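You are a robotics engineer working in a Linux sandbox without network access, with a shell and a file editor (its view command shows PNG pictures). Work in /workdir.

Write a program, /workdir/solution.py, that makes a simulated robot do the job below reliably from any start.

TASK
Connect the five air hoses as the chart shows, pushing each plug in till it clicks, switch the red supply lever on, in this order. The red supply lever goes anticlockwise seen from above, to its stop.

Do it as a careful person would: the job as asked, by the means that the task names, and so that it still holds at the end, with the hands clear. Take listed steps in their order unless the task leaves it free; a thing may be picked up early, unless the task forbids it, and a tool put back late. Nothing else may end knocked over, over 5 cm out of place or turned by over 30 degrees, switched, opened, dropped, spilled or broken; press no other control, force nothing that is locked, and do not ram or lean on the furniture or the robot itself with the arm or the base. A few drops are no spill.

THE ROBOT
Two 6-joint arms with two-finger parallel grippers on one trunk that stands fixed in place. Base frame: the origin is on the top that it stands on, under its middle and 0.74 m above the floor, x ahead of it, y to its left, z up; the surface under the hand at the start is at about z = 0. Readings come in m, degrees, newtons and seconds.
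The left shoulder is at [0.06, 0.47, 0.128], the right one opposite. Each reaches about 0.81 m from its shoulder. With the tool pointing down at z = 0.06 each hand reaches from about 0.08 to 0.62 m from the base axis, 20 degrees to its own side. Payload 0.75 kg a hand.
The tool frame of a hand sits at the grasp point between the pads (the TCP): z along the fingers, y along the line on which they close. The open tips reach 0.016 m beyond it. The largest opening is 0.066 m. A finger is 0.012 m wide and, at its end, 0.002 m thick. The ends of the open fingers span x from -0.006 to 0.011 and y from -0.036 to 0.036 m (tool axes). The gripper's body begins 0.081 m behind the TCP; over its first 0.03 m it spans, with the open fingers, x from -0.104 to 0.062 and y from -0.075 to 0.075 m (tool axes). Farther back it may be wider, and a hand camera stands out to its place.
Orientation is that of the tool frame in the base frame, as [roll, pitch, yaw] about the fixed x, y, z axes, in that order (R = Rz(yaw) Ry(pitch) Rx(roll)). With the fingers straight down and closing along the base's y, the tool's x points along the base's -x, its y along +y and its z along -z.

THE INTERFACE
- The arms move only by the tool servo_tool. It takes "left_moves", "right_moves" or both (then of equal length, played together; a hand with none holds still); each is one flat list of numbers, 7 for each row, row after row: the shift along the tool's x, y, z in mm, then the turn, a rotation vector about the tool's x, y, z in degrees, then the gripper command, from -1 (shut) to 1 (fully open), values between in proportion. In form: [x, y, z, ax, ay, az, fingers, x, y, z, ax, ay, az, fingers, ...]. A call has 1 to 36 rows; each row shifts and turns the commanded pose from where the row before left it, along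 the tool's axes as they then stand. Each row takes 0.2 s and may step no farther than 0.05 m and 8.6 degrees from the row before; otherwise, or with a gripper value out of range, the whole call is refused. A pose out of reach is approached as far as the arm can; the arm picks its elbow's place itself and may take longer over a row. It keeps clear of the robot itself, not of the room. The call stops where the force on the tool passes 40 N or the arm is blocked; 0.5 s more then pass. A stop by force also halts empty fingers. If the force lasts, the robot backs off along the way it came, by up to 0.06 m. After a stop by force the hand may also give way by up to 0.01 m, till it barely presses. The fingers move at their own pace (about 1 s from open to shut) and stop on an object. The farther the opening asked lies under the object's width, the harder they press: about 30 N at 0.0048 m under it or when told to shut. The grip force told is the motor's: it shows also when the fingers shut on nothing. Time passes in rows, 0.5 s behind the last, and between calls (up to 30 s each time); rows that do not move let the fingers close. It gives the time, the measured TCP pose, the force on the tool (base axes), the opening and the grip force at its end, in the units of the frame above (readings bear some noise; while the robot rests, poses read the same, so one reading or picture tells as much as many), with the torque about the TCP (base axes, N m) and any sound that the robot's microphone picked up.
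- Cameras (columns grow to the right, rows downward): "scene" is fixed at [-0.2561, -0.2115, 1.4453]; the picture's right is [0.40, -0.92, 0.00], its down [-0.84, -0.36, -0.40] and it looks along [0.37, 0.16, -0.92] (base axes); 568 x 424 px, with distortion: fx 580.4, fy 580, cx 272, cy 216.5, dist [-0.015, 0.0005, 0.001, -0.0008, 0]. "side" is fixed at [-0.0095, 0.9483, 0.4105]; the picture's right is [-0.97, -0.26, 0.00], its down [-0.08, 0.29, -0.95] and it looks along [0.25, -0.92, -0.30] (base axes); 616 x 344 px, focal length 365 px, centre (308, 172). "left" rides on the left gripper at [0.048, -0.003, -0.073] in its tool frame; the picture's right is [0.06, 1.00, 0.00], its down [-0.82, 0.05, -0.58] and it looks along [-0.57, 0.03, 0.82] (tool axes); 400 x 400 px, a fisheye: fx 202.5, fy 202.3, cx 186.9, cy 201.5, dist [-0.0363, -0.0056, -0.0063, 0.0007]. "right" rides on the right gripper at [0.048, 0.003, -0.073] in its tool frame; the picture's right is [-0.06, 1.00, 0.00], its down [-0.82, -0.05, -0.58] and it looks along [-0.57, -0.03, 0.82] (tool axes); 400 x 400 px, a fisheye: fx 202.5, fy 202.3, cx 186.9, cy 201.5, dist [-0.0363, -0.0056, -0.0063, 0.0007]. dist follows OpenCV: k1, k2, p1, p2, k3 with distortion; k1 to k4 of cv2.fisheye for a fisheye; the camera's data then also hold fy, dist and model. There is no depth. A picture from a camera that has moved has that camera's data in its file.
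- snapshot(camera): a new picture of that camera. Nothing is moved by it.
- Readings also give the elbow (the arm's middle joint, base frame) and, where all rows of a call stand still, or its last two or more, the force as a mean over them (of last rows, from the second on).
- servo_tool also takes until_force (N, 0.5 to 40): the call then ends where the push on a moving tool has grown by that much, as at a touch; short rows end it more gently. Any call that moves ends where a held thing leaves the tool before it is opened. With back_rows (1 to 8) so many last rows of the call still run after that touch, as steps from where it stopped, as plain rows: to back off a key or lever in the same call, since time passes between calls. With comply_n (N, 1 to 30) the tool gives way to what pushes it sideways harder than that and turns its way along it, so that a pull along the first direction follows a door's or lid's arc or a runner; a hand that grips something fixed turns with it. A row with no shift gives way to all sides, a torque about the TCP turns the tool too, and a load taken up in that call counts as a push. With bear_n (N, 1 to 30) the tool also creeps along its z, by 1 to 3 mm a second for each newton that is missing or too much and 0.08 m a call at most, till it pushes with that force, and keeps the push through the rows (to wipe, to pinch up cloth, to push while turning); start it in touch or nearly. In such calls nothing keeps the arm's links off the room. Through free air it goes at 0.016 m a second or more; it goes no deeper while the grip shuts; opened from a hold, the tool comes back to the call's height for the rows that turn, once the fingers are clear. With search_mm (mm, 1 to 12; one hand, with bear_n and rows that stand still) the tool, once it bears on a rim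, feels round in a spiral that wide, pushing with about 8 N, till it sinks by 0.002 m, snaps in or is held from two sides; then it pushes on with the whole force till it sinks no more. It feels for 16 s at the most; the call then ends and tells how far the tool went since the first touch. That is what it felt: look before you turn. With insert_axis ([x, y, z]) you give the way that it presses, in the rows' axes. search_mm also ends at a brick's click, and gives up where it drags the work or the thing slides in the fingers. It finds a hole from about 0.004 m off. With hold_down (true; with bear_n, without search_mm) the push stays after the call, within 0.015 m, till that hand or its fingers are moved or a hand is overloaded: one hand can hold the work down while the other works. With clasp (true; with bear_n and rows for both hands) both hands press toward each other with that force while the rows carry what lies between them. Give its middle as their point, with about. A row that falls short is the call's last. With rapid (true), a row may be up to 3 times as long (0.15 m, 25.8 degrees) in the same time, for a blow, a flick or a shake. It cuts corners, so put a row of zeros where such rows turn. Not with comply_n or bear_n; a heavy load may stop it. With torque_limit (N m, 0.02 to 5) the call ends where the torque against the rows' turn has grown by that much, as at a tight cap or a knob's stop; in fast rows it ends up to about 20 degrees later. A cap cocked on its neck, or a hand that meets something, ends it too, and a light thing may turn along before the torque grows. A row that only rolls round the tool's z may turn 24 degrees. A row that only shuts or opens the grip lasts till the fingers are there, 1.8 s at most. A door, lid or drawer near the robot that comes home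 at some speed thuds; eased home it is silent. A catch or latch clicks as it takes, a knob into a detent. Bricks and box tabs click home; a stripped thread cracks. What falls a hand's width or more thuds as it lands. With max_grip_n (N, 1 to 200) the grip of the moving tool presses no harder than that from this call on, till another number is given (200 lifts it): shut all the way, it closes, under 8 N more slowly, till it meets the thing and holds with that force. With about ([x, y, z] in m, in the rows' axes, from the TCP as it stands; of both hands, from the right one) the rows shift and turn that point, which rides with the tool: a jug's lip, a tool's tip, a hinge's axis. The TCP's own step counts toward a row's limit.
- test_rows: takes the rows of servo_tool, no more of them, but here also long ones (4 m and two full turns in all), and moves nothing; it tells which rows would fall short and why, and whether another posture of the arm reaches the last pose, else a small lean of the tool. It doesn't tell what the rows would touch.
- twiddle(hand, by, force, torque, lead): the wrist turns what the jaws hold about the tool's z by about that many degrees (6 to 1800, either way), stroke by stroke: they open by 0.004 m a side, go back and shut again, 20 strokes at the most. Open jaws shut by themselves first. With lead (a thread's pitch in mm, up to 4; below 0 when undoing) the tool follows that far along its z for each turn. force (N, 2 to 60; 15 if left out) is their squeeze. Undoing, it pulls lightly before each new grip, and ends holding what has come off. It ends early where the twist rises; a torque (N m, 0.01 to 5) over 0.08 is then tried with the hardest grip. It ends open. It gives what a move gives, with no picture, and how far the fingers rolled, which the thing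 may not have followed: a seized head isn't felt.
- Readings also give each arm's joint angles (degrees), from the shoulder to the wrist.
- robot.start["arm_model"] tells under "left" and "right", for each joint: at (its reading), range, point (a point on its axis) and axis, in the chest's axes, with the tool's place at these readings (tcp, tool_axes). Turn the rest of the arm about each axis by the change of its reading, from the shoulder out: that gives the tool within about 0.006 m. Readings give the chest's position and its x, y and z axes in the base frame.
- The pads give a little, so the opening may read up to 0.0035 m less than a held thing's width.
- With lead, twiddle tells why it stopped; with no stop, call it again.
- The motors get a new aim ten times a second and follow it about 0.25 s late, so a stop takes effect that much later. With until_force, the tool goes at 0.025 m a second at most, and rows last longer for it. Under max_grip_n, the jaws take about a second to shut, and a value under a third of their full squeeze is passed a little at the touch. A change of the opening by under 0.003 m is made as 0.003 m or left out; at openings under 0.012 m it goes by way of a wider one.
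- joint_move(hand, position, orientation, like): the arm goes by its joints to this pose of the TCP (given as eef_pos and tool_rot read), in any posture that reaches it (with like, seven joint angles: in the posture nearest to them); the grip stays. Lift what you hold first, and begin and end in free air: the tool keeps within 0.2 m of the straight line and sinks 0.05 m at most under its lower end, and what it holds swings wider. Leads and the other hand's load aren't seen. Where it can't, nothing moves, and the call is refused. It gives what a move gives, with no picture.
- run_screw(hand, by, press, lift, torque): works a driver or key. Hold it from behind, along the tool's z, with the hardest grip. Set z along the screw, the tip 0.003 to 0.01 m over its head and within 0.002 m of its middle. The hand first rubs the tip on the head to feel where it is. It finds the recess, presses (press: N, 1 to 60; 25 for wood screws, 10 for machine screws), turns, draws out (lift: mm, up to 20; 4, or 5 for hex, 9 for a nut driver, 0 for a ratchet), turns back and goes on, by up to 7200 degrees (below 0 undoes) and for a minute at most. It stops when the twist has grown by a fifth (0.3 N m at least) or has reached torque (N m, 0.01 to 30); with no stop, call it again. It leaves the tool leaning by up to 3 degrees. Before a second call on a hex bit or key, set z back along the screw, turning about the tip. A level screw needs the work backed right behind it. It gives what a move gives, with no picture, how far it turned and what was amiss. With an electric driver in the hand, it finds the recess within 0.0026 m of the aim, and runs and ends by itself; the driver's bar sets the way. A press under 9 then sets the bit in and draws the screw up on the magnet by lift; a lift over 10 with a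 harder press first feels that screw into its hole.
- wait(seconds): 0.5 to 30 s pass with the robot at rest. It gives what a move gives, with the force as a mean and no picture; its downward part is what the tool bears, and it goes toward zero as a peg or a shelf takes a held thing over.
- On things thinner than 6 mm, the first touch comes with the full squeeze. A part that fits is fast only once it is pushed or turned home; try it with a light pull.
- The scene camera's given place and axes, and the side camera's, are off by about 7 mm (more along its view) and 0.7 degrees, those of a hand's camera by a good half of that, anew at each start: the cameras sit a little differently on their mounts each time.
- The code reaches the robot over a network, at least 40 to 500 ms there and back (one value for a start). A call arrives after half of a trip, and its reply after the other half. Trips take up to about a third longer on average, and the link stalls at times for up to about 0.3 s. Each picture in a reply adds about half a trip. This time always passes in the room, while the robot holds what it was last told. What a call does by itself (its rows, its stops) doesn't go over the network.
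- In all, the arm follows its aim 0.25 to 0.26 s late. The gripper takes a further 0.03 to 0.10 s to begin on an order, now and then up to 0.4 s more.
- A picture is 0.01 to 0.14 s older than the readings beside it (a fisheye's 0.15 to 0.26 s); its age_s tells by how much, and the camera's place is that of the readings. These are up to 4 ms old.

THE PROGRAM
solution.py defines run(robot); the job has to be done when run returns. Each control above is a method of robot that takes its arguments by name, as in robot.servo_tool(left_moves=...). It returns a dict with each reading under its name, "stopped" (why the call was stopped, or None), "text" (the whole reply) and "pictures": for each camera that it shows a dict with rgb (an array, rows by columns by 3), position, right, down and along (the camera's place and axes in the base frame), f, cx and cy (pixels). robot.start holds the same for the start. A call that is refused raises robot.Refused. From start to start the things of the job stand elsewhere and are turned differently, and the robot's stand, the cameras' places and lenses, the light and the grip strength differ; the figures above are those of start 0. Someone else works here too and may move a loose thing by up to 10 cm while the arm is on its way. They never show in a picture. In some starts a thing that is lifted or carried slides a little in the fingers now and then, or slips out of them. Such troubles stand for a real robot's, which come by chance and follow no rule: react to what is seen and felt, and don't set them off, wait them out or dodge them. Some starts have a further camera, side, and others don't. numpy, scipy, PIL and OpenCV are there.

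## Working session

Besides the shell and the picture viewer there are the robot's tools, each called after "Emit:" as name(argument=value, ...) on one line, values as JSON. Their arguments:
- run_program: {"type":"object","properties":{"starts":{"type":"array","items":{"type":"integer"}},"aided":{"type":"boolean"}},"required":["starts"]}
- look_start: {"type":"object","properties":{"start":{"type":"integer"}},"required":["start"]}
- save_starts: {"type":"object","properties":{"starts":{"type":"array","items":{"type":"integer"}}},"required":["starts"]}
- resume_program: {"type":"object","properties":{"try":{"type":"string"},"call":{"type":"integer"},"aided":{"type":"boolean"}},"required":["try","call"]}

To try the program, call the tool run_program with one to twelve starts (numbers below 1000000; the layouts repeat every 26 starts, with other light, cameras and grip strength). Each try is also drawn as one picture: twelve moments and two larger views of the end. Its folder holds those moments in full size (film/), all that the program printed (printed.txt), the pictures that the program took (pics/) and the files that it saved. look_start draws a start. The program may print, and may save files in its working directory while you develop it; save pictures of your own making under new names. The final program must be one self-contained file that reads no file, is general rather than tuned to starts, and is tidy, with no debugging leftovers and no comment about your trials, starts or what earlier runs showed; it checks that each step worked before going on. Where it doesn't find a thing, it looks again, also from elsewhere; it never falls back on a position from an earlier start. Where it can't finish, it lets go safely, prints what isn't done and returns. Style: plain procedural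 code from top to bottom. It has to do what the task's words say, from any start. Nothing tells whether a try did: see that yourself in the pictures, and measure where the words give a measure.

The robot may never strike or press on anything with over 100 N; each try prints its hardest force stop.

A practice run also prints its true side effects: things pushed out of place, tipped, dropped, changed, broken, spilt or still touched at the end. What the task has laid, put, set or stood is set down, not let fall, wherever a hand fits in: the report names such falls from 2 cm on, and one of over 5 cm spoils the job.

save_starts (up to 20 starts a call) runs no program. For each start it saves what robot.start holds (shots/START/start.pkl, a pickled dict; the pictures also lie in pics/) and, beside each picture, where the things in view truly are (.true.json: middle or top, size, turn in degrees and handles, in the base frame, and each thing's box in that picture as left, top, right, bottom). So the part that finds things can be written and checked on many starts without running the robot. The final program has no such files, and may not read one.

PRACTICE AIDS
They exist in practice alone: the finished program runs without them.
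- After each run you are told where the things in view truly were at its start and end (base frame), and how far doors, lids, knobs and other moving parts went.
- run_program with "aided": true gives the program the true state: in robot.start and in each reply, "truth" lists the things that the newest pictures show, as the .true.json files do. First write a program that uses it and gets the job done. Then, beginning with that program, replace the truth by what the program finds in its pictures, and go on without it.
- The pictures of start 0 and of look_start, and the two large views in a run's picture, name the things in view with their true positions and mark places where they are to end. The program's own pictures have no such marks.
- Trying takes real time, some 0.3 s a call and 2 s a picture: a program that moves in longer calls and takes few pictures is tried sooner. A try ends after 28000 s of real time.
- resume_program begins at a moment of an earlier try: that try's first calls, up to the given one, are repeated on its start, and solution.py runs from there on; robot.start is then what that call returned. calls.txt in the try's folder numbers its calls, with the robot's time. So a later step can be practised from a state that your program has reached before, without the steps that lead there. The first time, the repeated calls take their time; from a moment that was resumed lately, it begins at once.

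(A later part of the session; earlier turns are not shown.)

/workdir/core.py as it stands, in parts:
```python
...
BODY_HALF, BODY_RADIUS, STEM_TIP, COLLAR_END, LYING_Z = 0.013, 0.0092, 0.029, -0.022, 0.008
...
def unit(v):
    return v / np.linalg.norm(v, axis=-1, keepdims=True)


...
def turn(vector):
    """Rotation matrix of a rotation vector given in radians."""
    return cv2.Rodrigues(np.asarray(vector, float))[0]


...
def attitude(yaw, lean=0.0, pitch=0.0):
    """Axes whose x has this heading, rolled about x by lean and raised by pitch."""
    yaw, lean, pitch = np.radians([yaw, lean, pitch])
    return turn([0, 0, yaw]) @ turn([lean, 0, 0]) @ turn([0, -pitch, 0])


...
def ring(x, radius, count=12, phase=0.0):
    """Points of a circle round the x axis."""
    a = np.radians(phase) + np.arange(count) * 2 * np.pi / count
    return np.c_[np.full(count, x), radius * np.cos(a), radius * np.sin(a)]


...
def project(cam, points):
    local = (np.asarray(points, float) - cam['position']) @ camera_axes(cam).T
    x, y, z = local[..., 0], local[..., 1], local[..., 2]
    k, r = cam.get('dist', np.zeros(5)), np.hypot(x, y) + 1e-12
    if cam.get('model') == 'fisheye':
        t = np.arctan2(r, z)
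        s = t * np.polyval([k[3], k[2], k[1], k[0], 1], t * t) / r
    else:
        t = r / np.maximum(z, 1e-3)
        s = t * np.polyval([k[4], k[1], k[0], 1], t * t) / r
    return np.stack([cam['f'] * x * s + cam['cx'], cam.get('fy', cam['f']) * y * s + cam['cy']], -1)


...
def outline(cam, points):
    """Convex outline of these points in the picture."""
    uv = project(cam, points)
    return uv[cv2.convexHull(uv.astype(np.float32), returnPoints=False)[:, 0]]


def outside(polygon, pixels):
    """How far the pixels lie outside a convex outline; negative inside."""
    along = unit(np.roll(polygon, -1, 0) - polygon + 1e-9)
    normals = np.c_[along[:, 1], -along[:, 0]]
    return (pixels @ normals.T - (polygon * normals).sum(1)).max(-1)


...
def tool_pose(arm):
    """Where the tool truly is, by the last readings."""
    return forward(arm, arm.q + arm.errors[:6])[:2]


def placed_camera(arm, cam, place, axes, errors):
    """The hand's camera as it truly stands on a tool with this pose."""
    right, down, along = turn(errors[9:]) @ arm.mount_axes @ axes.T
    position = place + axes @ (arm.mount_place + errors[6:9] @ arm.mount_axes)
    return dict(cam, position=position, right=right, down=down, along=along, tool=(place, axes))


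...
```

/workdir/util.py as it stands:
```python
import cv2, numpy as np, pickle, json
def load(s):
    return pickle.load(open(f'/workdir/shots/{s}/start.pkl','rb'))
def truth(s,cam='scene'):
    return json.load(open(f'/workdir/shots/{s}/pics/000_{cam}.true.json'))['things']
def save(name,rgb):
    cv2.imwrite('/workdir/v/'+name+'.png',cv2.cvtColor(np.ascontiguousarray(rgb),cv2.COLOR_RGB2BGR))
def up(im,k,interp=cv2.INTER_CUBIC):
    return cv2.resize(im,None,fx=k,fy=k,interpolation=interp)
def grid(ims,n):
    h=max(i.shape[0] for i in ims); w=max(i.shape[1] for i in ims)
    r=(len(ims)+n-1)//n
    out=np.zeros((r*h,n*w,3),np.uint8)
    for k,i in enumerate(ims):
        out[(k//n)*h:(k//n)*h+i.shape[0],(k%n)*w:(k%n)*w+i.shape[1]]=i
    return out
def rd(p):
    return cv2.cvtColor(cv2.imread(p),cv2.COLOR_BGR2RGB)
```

View /workdir/v/a.png

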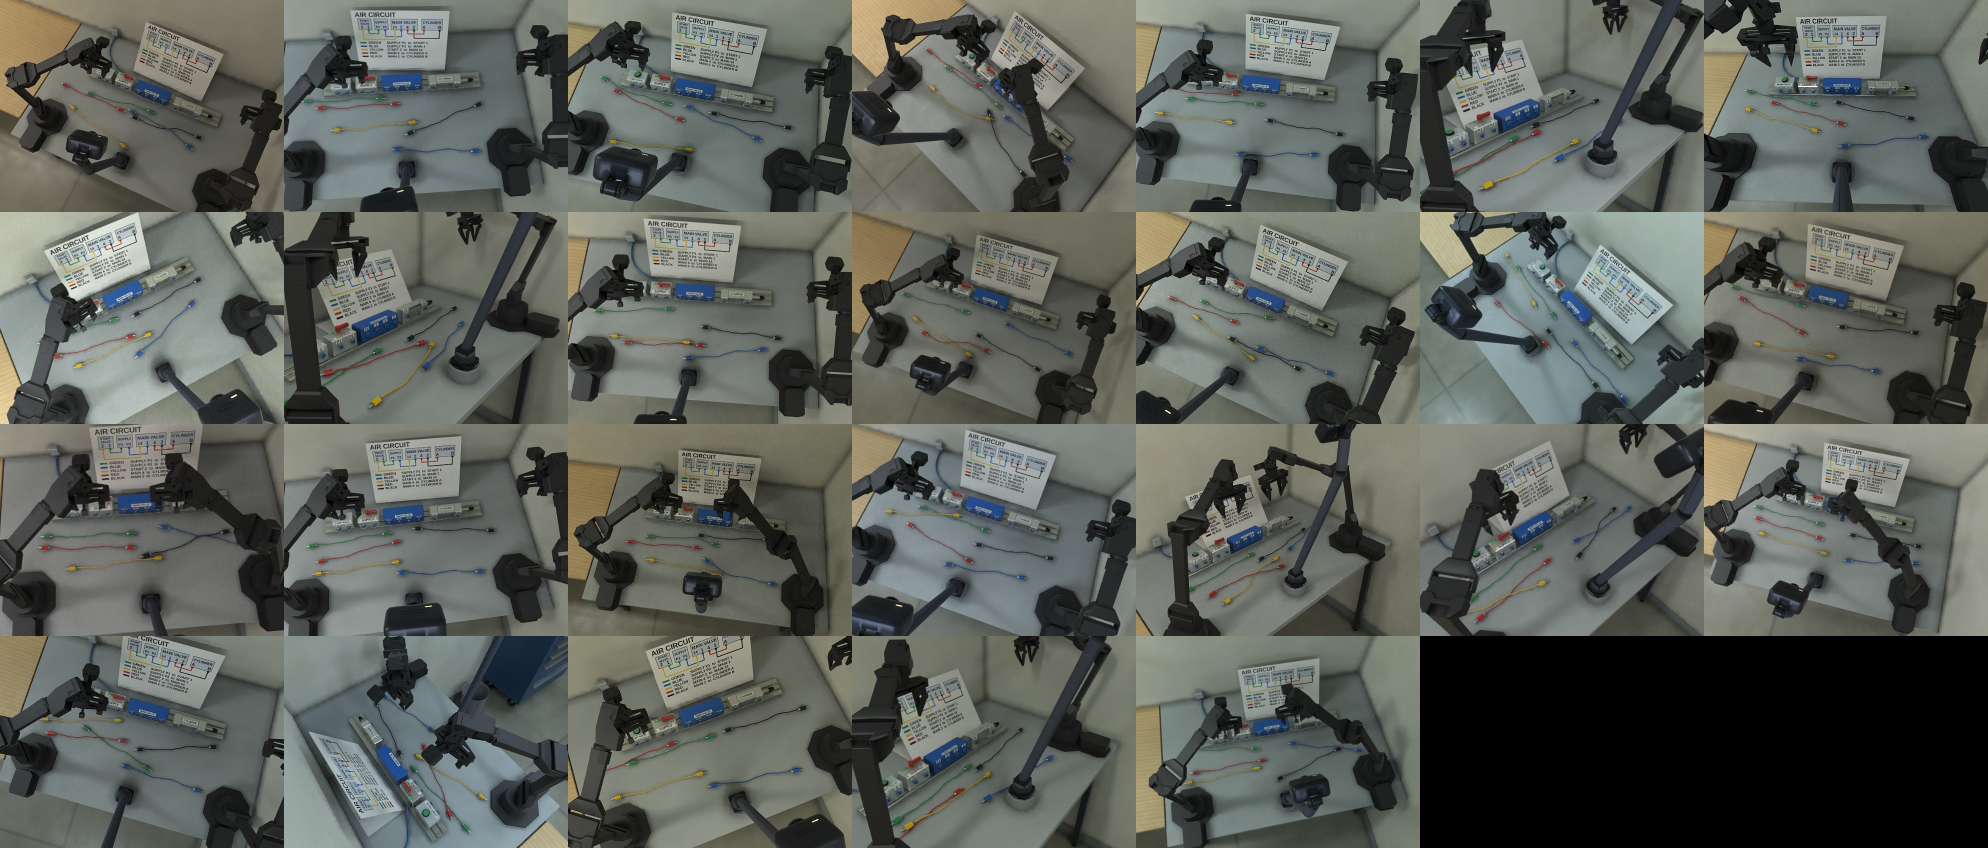

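```bash
cd /workdir && cat > edge.py <<'EOF'
from core import *
from scipy.optimize import minimize
COL=[0.0048,0.0030,-0.022]
def held_axes(numbers):
    return (attitude(numbers[3], 0, -numbers[4]).T * [-1, 1, -1]).T @ turn([np.radians(numbers[5]), 0, 0])

def plug_edges(cam, place, axes):
    """The plug's edges that the camera sees: points along them in the plug's frame, their directions, and edge numbers."""
    eye = (cam['position'] - place) @ axes
    rear, front = ring(-BODY_HALF, BODY_RADIUS, 6), ring(BODY_HALF, BODY_RADIUS, 6)
    facing = ring(0, 1, 6, 30) @ eye > 0.866 * BODY_RADIUS
    lines = [(rear[i], front[i]) for i in range(6) if facing[i] or facing[i - 1]]
    lines += [(front[i], front[(i + 1) % 6]) for i in range(6) if facing[i]]
    lines += [(rear[i], rear[(i + 1) % 6]) for i in range(6) if facing[i] or eye[0] < -BODY_HALF]
    on_body = len(lines)
    top = unit(eye * [0, 1, 1]); side = np.cross([1, 0, 0], top); x = np.array([1., 0, 0])
    def rim(at, radius, angle):
        return at * x + radius * (np.cos(np.radians(angle)) * top + np.sin(np.radians(angle)) * side)
    lines += [(rim(-BODY_HALF, COL[0], a), rim(COL[2], COL[1], a)) for a in (-95, 95)]
    lines += [(rim(-BODY_HALF, COL[0], a), rim(-BODY_HALF, COL[0], a + 45)) for a in (-45, 0)]
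    lines += [(rim(COL[2], 0.0021, -40), rim(COL[2], 0.0021, 40))]
    on_collar = len(lines)
    lines += [(rim(BODY_HALF, 0.003, a), rim(STEM_TIP - 0.001, 0.003, a)) for a in (-90, 90)]
    lines += [(rim(STEM_TIP, 0.0028, -35), rim(STEM_TIP, 0.0028, 35))]
    points, ways, edge = [], [], []
    for i, (a, b) in enumerate(lines):
        count = int(np.linalg.norm(b - a) / 0.0015) + 2
        points += list(a + (b - a) * np.linspace(0.12, 0.88, count)[:, None]); ways += [unit(b - a)] * count; edge += [i] * count
    points, ways, edge = np.array(points), np.array(ways), np.array(edge)
    pixels = project(cam, place + points @ axes.T)
    collar = outline(cam, place + np.vstack([ring(-BODY_HALF, COL[0]), ring(COL[2], COL[1]), ring(-0.03, 0.002)]) @ axes.T)
    body = outline(cam, place + np.vstack([rear, front]) @ axes.T)
    shown = np.where(edge < on_body, outside(collar, pixels) > 1.5, (edge < on_collar) | (outside(body, pixels) > 1.5))
    along = unit(project(cam, place + (points + 0.001 * ways) @ axes.T) - pixels)
    members = (edge[shown] == np.unique(edge[shown])[:, None]).astype(np.float32)
    return points[shown], along[shown, ::-1] * [1, -1], members

def edge_score(image, pixels, normals, members, reach):
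    """How well edges of the picture run through these pixels, for each set of them."""
    first, second = (cv2.remap(image, *np.moveaxis((pixels + side * reach * normals).astype(np.float32), -1, 0), cv2.INTER_LINEAR) for side in (-1, 1))
    counts = members.sum(1)
    contrast = np.linalg.norm(members @ (first - second), axis=-1) / counts
    weight = np.sqrt(counts)
    return np.sqrt(contrast + 0.02) @ weight / weight.sum()

def fit_held(arm, cam, numbers, verbose=False):
    on_tool = placed_camera(arm, cam, np.zeros(3), np.eye(3), arm.errors)
    image = cv2.GaussianBlur(np.sqrt(cam['image']), (0, 0), 0.8)
    sight = unit(numbers[:3] - on_tool['position']); across = np.cross([0, 1, 0], sight)
    shifts = np.array([a * across + [0, y, 0] + d * sight for a in np.arange(-0.012, 0.0121, 0.0008) for y in (-0.001, -0.0005, 0, 0.0005, 0.001) for d in (-0.004, 0, 0.004)])
    found = []
    for roll in ((0, -12, 12) if arm.width > 0.0157 else (30, -18, 18)):
        for pitch in numbers[4] + np.arange(-32, 33, 8):
            trial = np.r_[numbers[:4], pitch, roll]
            points, normals, members = plug_edges(on_tool, trial[:3], held_axes(trial))
            scores = edge_score(image, project(on_tool, trial[:3] + points @ held_axes(trial).T + shifts[:, None]), normals, members, 1.5)
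            trial[:3] += shifts[scores.argmax()]
            found.append((scores.max(), trial))
    found.sort(key=lambda f: -f[0])
    results = []
    scale = np.array([0.0005, 0.0003, 0.0015, 1.0, 3.0, 5.0])
    basis = np.eye(6); basis[0, :3] = across; basis[2, :3] = sight
    for _, start in found[:3]:
        points, normals, members = plug_edges(on_tool, start[:3], held_axes(start))
        def cost(steps):
            trial = start + (steps * scale) @ basis
            return -edge_score(image, project(on_tool, trial[:3] + points @ held_axes(trial).T)[None], normals, members, 1.0)[0]
        r = minimize(cost, np.zeros(6), method='Nelder-Mead', options=dict(initial_simplex=np.vstack([np.zeros(6), np.eye(6)]), xatol=0.05, fatol=1e-4, maxfev=400))
        results.append((-r.fun, start + (r.x * scale) @ basis))
    return max(results, key=lambda f: f[0])
EOF
cat > t13.py <<'EOF'
from util import *; from edge import *; import edge,time
np.set_printoptions(precision=1,suppress=True,linewidth=200)
H=pickle.load(open('held.pkl','rb')); ims=[]
for k,h in enumerate(H):
    arm=h['arm']
    if k%2==0: prior=np.r_[h['before'],0]
    t=time.process_time(); sc,n=fit_held(arm,h['cam'],prior); t=time.process_time()-t
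    place,axes=tool_pose(arm); d=axes@held_axes(n)[:,0]; est=place+axes@n[:3]+0.008*d
    T=min((t for t in h['truth'] if t['name']==h['colour']+' hose plug'),key=lambda t:np.linalg.norm(t['centre']-est))
    print(h['f'][-2:],h['i'],h['colour'][:5].ljust(5),'sc %.2f'%sc,'prior',prior[2].round(4),'fit',n[:3]*1000,n[3:],'err',(est-T['centre'])*1000,'up %.1f tilt %d'%(np.degrees(np.arcsin(d[2])),T['tilt']-90),'%.2fs'%t)
    c=placed_camera(arm,h['cam'],np.zeros(3),np.eye(3),arm.errors)
    x0,y0=int(c['cx'])-40,120
    im=up(h['cam']['rgb'][y0:y0+120,x0:x0+80],3); im=np.clip(im*1.4,0,255).astype(np.uint8)
    P,N,M=plug_edges(c,n[:3],held_axes(n))
    for u in (project(c,n[:3]+P@held_axes(n).T)-[x0,y0]+0.5)*3-0.5: cv2.circle(im,tuple((u*16).astype(int).tolist()),12,(255,0,255),-1,cv2.LINE_AA,4)
    ims.append(im)
save('a',grid([ims[i] for i in (0,1,4,5,6,7,10,11,12,17,19,23)],6))
EOF
python3 t13.py
```

```text
t0 51 green sc 0.44 prior 0.0085 fit [4.  0.2 9.8] [ 0.9 14.2 -0.1] err [ 4.   0.7 -1.2] up -5.8 tilt -1 0.33s
t0 55 green sc 0.44 prior 0.0085 fit [ 2.9  0.1 14.8] [  1.1 -13.2   4.3] err [ 3.3  1.4 -2. ] up 27.2 tilt 20 0.30s
t0 138 green sc 0.43 prior 0.0091 fit [ 0.8  0.2 12.5] [1.2 8.7 1.5] err [-0.7  2.7 -1.7] up 0.5 tilt 0 0.33s
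t0 142 green sc 0.41 prior 0.0091 fit [ 1.6  0.3 10.5] [-0.6 14.9  2.3] err [ 1.3  0.8 -1.1] up -3.5 tilt 2 0.32s
t0 188 blue  sc 0.43 prior 0.0091 fit [ 2.9 -0.6 11.8] [-0.1 11.3  1.6] err [ 4.   1.  -2.7] up -0.2 tilt 2 0.29s
t0 192 blue  sc 0.40 prior 0.0091 fit [ 1.4 -1.  11.5] [-0.3  9.5 33.6] err [ 5.3  2.5 -3.8] up 4.8 tilt 4 0.27s
t0 214 blue  sc 0.43 prior 0.0131 fit [-1.   0.2 17. ] [ -0.8  -4.4 -10.6] err [ 0.8  2.1 -4. ] up 4.9 tilt 3 0.29s
t0 218 blue  sc 0.42 prior 0.0131 fit [-1.4  0.3 19.2] [ -0.4 -13.5  30.1] err [ 3.7  1.1 -3.3] up 13.9 tilt 7 0.27s
t0 262 yello sc 0.43 prior 0.0126 fit [-0.5  0.3 13.6] [ 0.6 10.2 10.4] err [ 2.9 -3.4 -1.5] up -3.0 tilt -2 0.31s
t0 266 yello sc 0.43 prior 0.0126 fit [-0.7  0.3 14.4] [ 1.5 11.1 11.1] err [ 4.7  1.2 -2.9] up -1.5 tilt 0 0.36s
t0 342 black sc 0.45 prior 0.0091 fit [ 2.1 -0.5 11.7] [ 1.6 11.7 -2.7] err [ 4.   1.4 -1.3] up -1.5 tilt 0 0.38s
t0 346 black sc 0.44 prior 0.0091 fit [ 1.8 -0.5 12.2] [ 0.6 11.6 -2.3] err [ 6.2  2.1 -2.5] up 1.2 tilt 3 0.35s
t5 53 green sc 0.44 prior 0.0092 fit [ 0.3 -0.2 12.5] [ 1.  10.  -1.9] err [-5.2  3.8 -3.1] up -0.1 tilt 1 0.33s
t5 57 green sc 0.41 prior 0.0092 fit [ 0.8 -0.2 11.9] [-0.6 11.1 -2.1] err [-3.8  1.8 -1.7] up 1.8 tilt 4 0.33s
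t5 143 green sc 0.39 prior 0.0087 fit [ 3.7 -0.  10.8] [-1.2 14.6 -3.8] err [-3.9  2.1 -1.8] up -5.4 tilt -1 0.36s
t5 147 green sc 0.41 prior 0.0087 fit [ 3.3 -0.1 11.8] [-0.8 12.1 -3.5] err [-4.3  1.8 -2.8] up 1.9 tilt 3 0.31s
t5 192 blue  sc 0.44 prior 0.0091 fit [ 1.6  0.2 14.1] [ 0.3  7.8 -0.1] err [-4.2 -2.  -4.1] up 3.1 tilt 1 0.28s
t5 196 blue  sc 0.42 prior 0.0091 fit [ 2.  -0.1 14. ] [ 2.1  8.6 -2.2] err [-3.   3.6 -4.1] up 5.7 tilt 4 0.32s
t5 259 yello sc 0.45 prior 0.0091 fit [ 1.6 -0.3 12. ] [ 0.9 10.6 -0.5] err [-4.6  3.8 -3.3] up -0.5 tilt 1 0.33s
t5 262 yello sc 0.42 prior 0.0091 fit [ 1.5 -0.3 11.9] [ 1.4 11.7 -0.7] err [-4.2  2.  -1.7] up 3.1 tilt 5 0.31s
t5 289 yello sc 0.43 prior 0.0087 fit [ 4.2 -0.3 11.3] [ 0.1 13.3 -2.2] err [-5.6  2.  -2.3] up -5.4 tilt -2 0.32s
t5 292 yello sc 0.45 prior 0.0087 fit [ 4.2 -0.  10.7] [-1.3 11.7  0. ] err [-5.1  2.2 -1.6] up 2.9 tilt 4 0.31s
t5 342 red   sc 0.46 prior 0.0088 fit [ 3.1 -0.3 12.2] [ 0.5 10.6 -0.9] err [-5.2  3.2 -2.7] up -0.8 tilt 0 0.31s
t5 348 red   sc 0.45 prior 0.0088 fit [ 2.8 -0.3 13.5] [1.9 9.  0.3] err [-4.   1.8 -2.7] up 6.3 tilt 5 0.30s
t5 401 black sc 0.46 prior 0.0087 fit [ 3.1  0.3 13.6] [-0.8  8.3  1.1] err [-3.1 -0.3 -3.1] up 1.7 tilt 0 0.32s
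t5 406 black sc 0.47 prior 0.0087 fit [ 3.1 -0.1 13.8] [ 0.4  8.6 -0.4] err [-1.3  2.6 -3.3] up 5.1 tilt 4 0.31s
```

View /workdir/v/a.png

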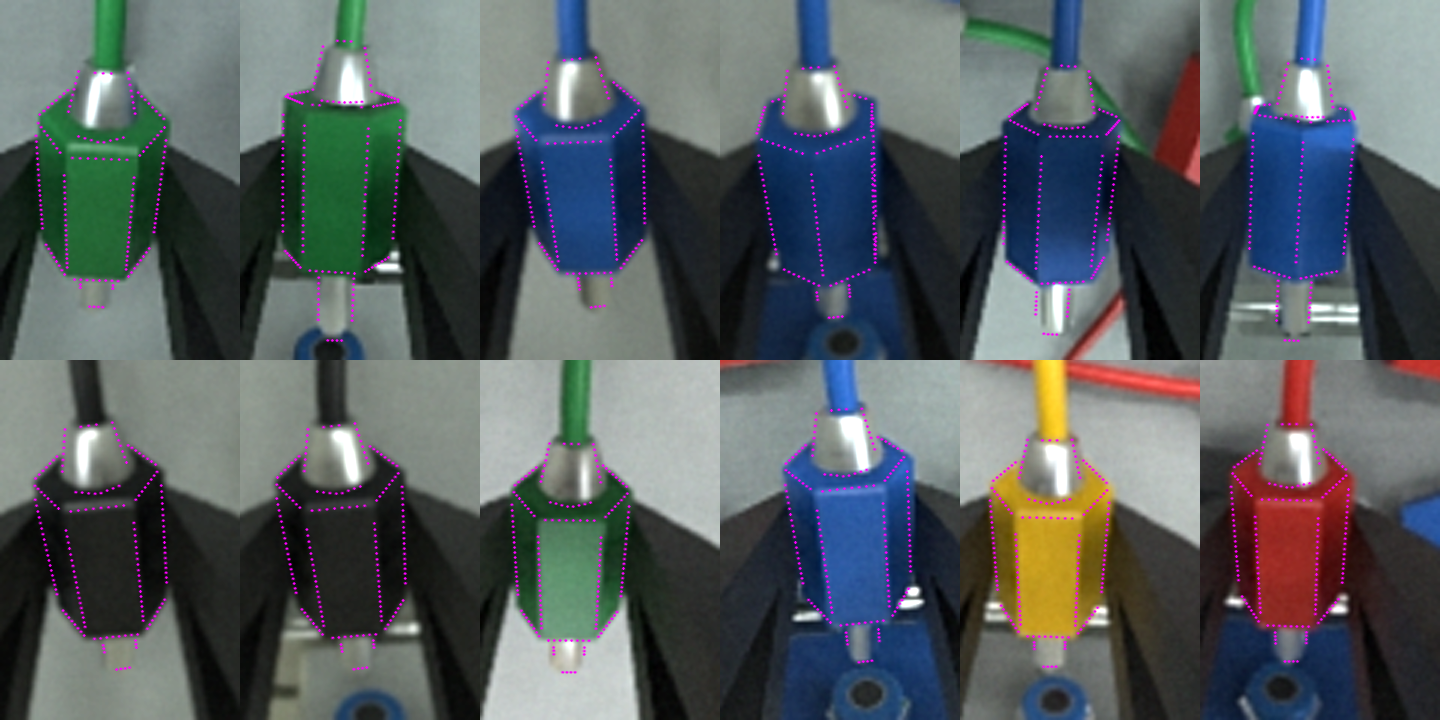

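```bash
cd /workdir && wc -l src/*.py *.py
```

```text
   292 src/10_head.py
   261 src/20_vision.py
   161 src/30_calib.py
   108 src/40_plan.py
   214 src/50_act.py
    35 ba.py
     8 build.py
    27 cam.py
  1036 core.py
    24 dev.py
    70 edge.py
    58 exp.py
    23 kin.py
    40 lib0.py
    21 replay.py
    15 rp.py
  1120 solution.py
    19 t1.py
    11 t10.py
    18 t11.py
    24 t12.py
    17 t13.py
    19 t2.py
    20 t3.py
    70 t4.py
    22 t5.py
    27 t6.py
    30 t7.py
     7 t8.py
    25 t9.py
    18 util.py
  3840 total
```

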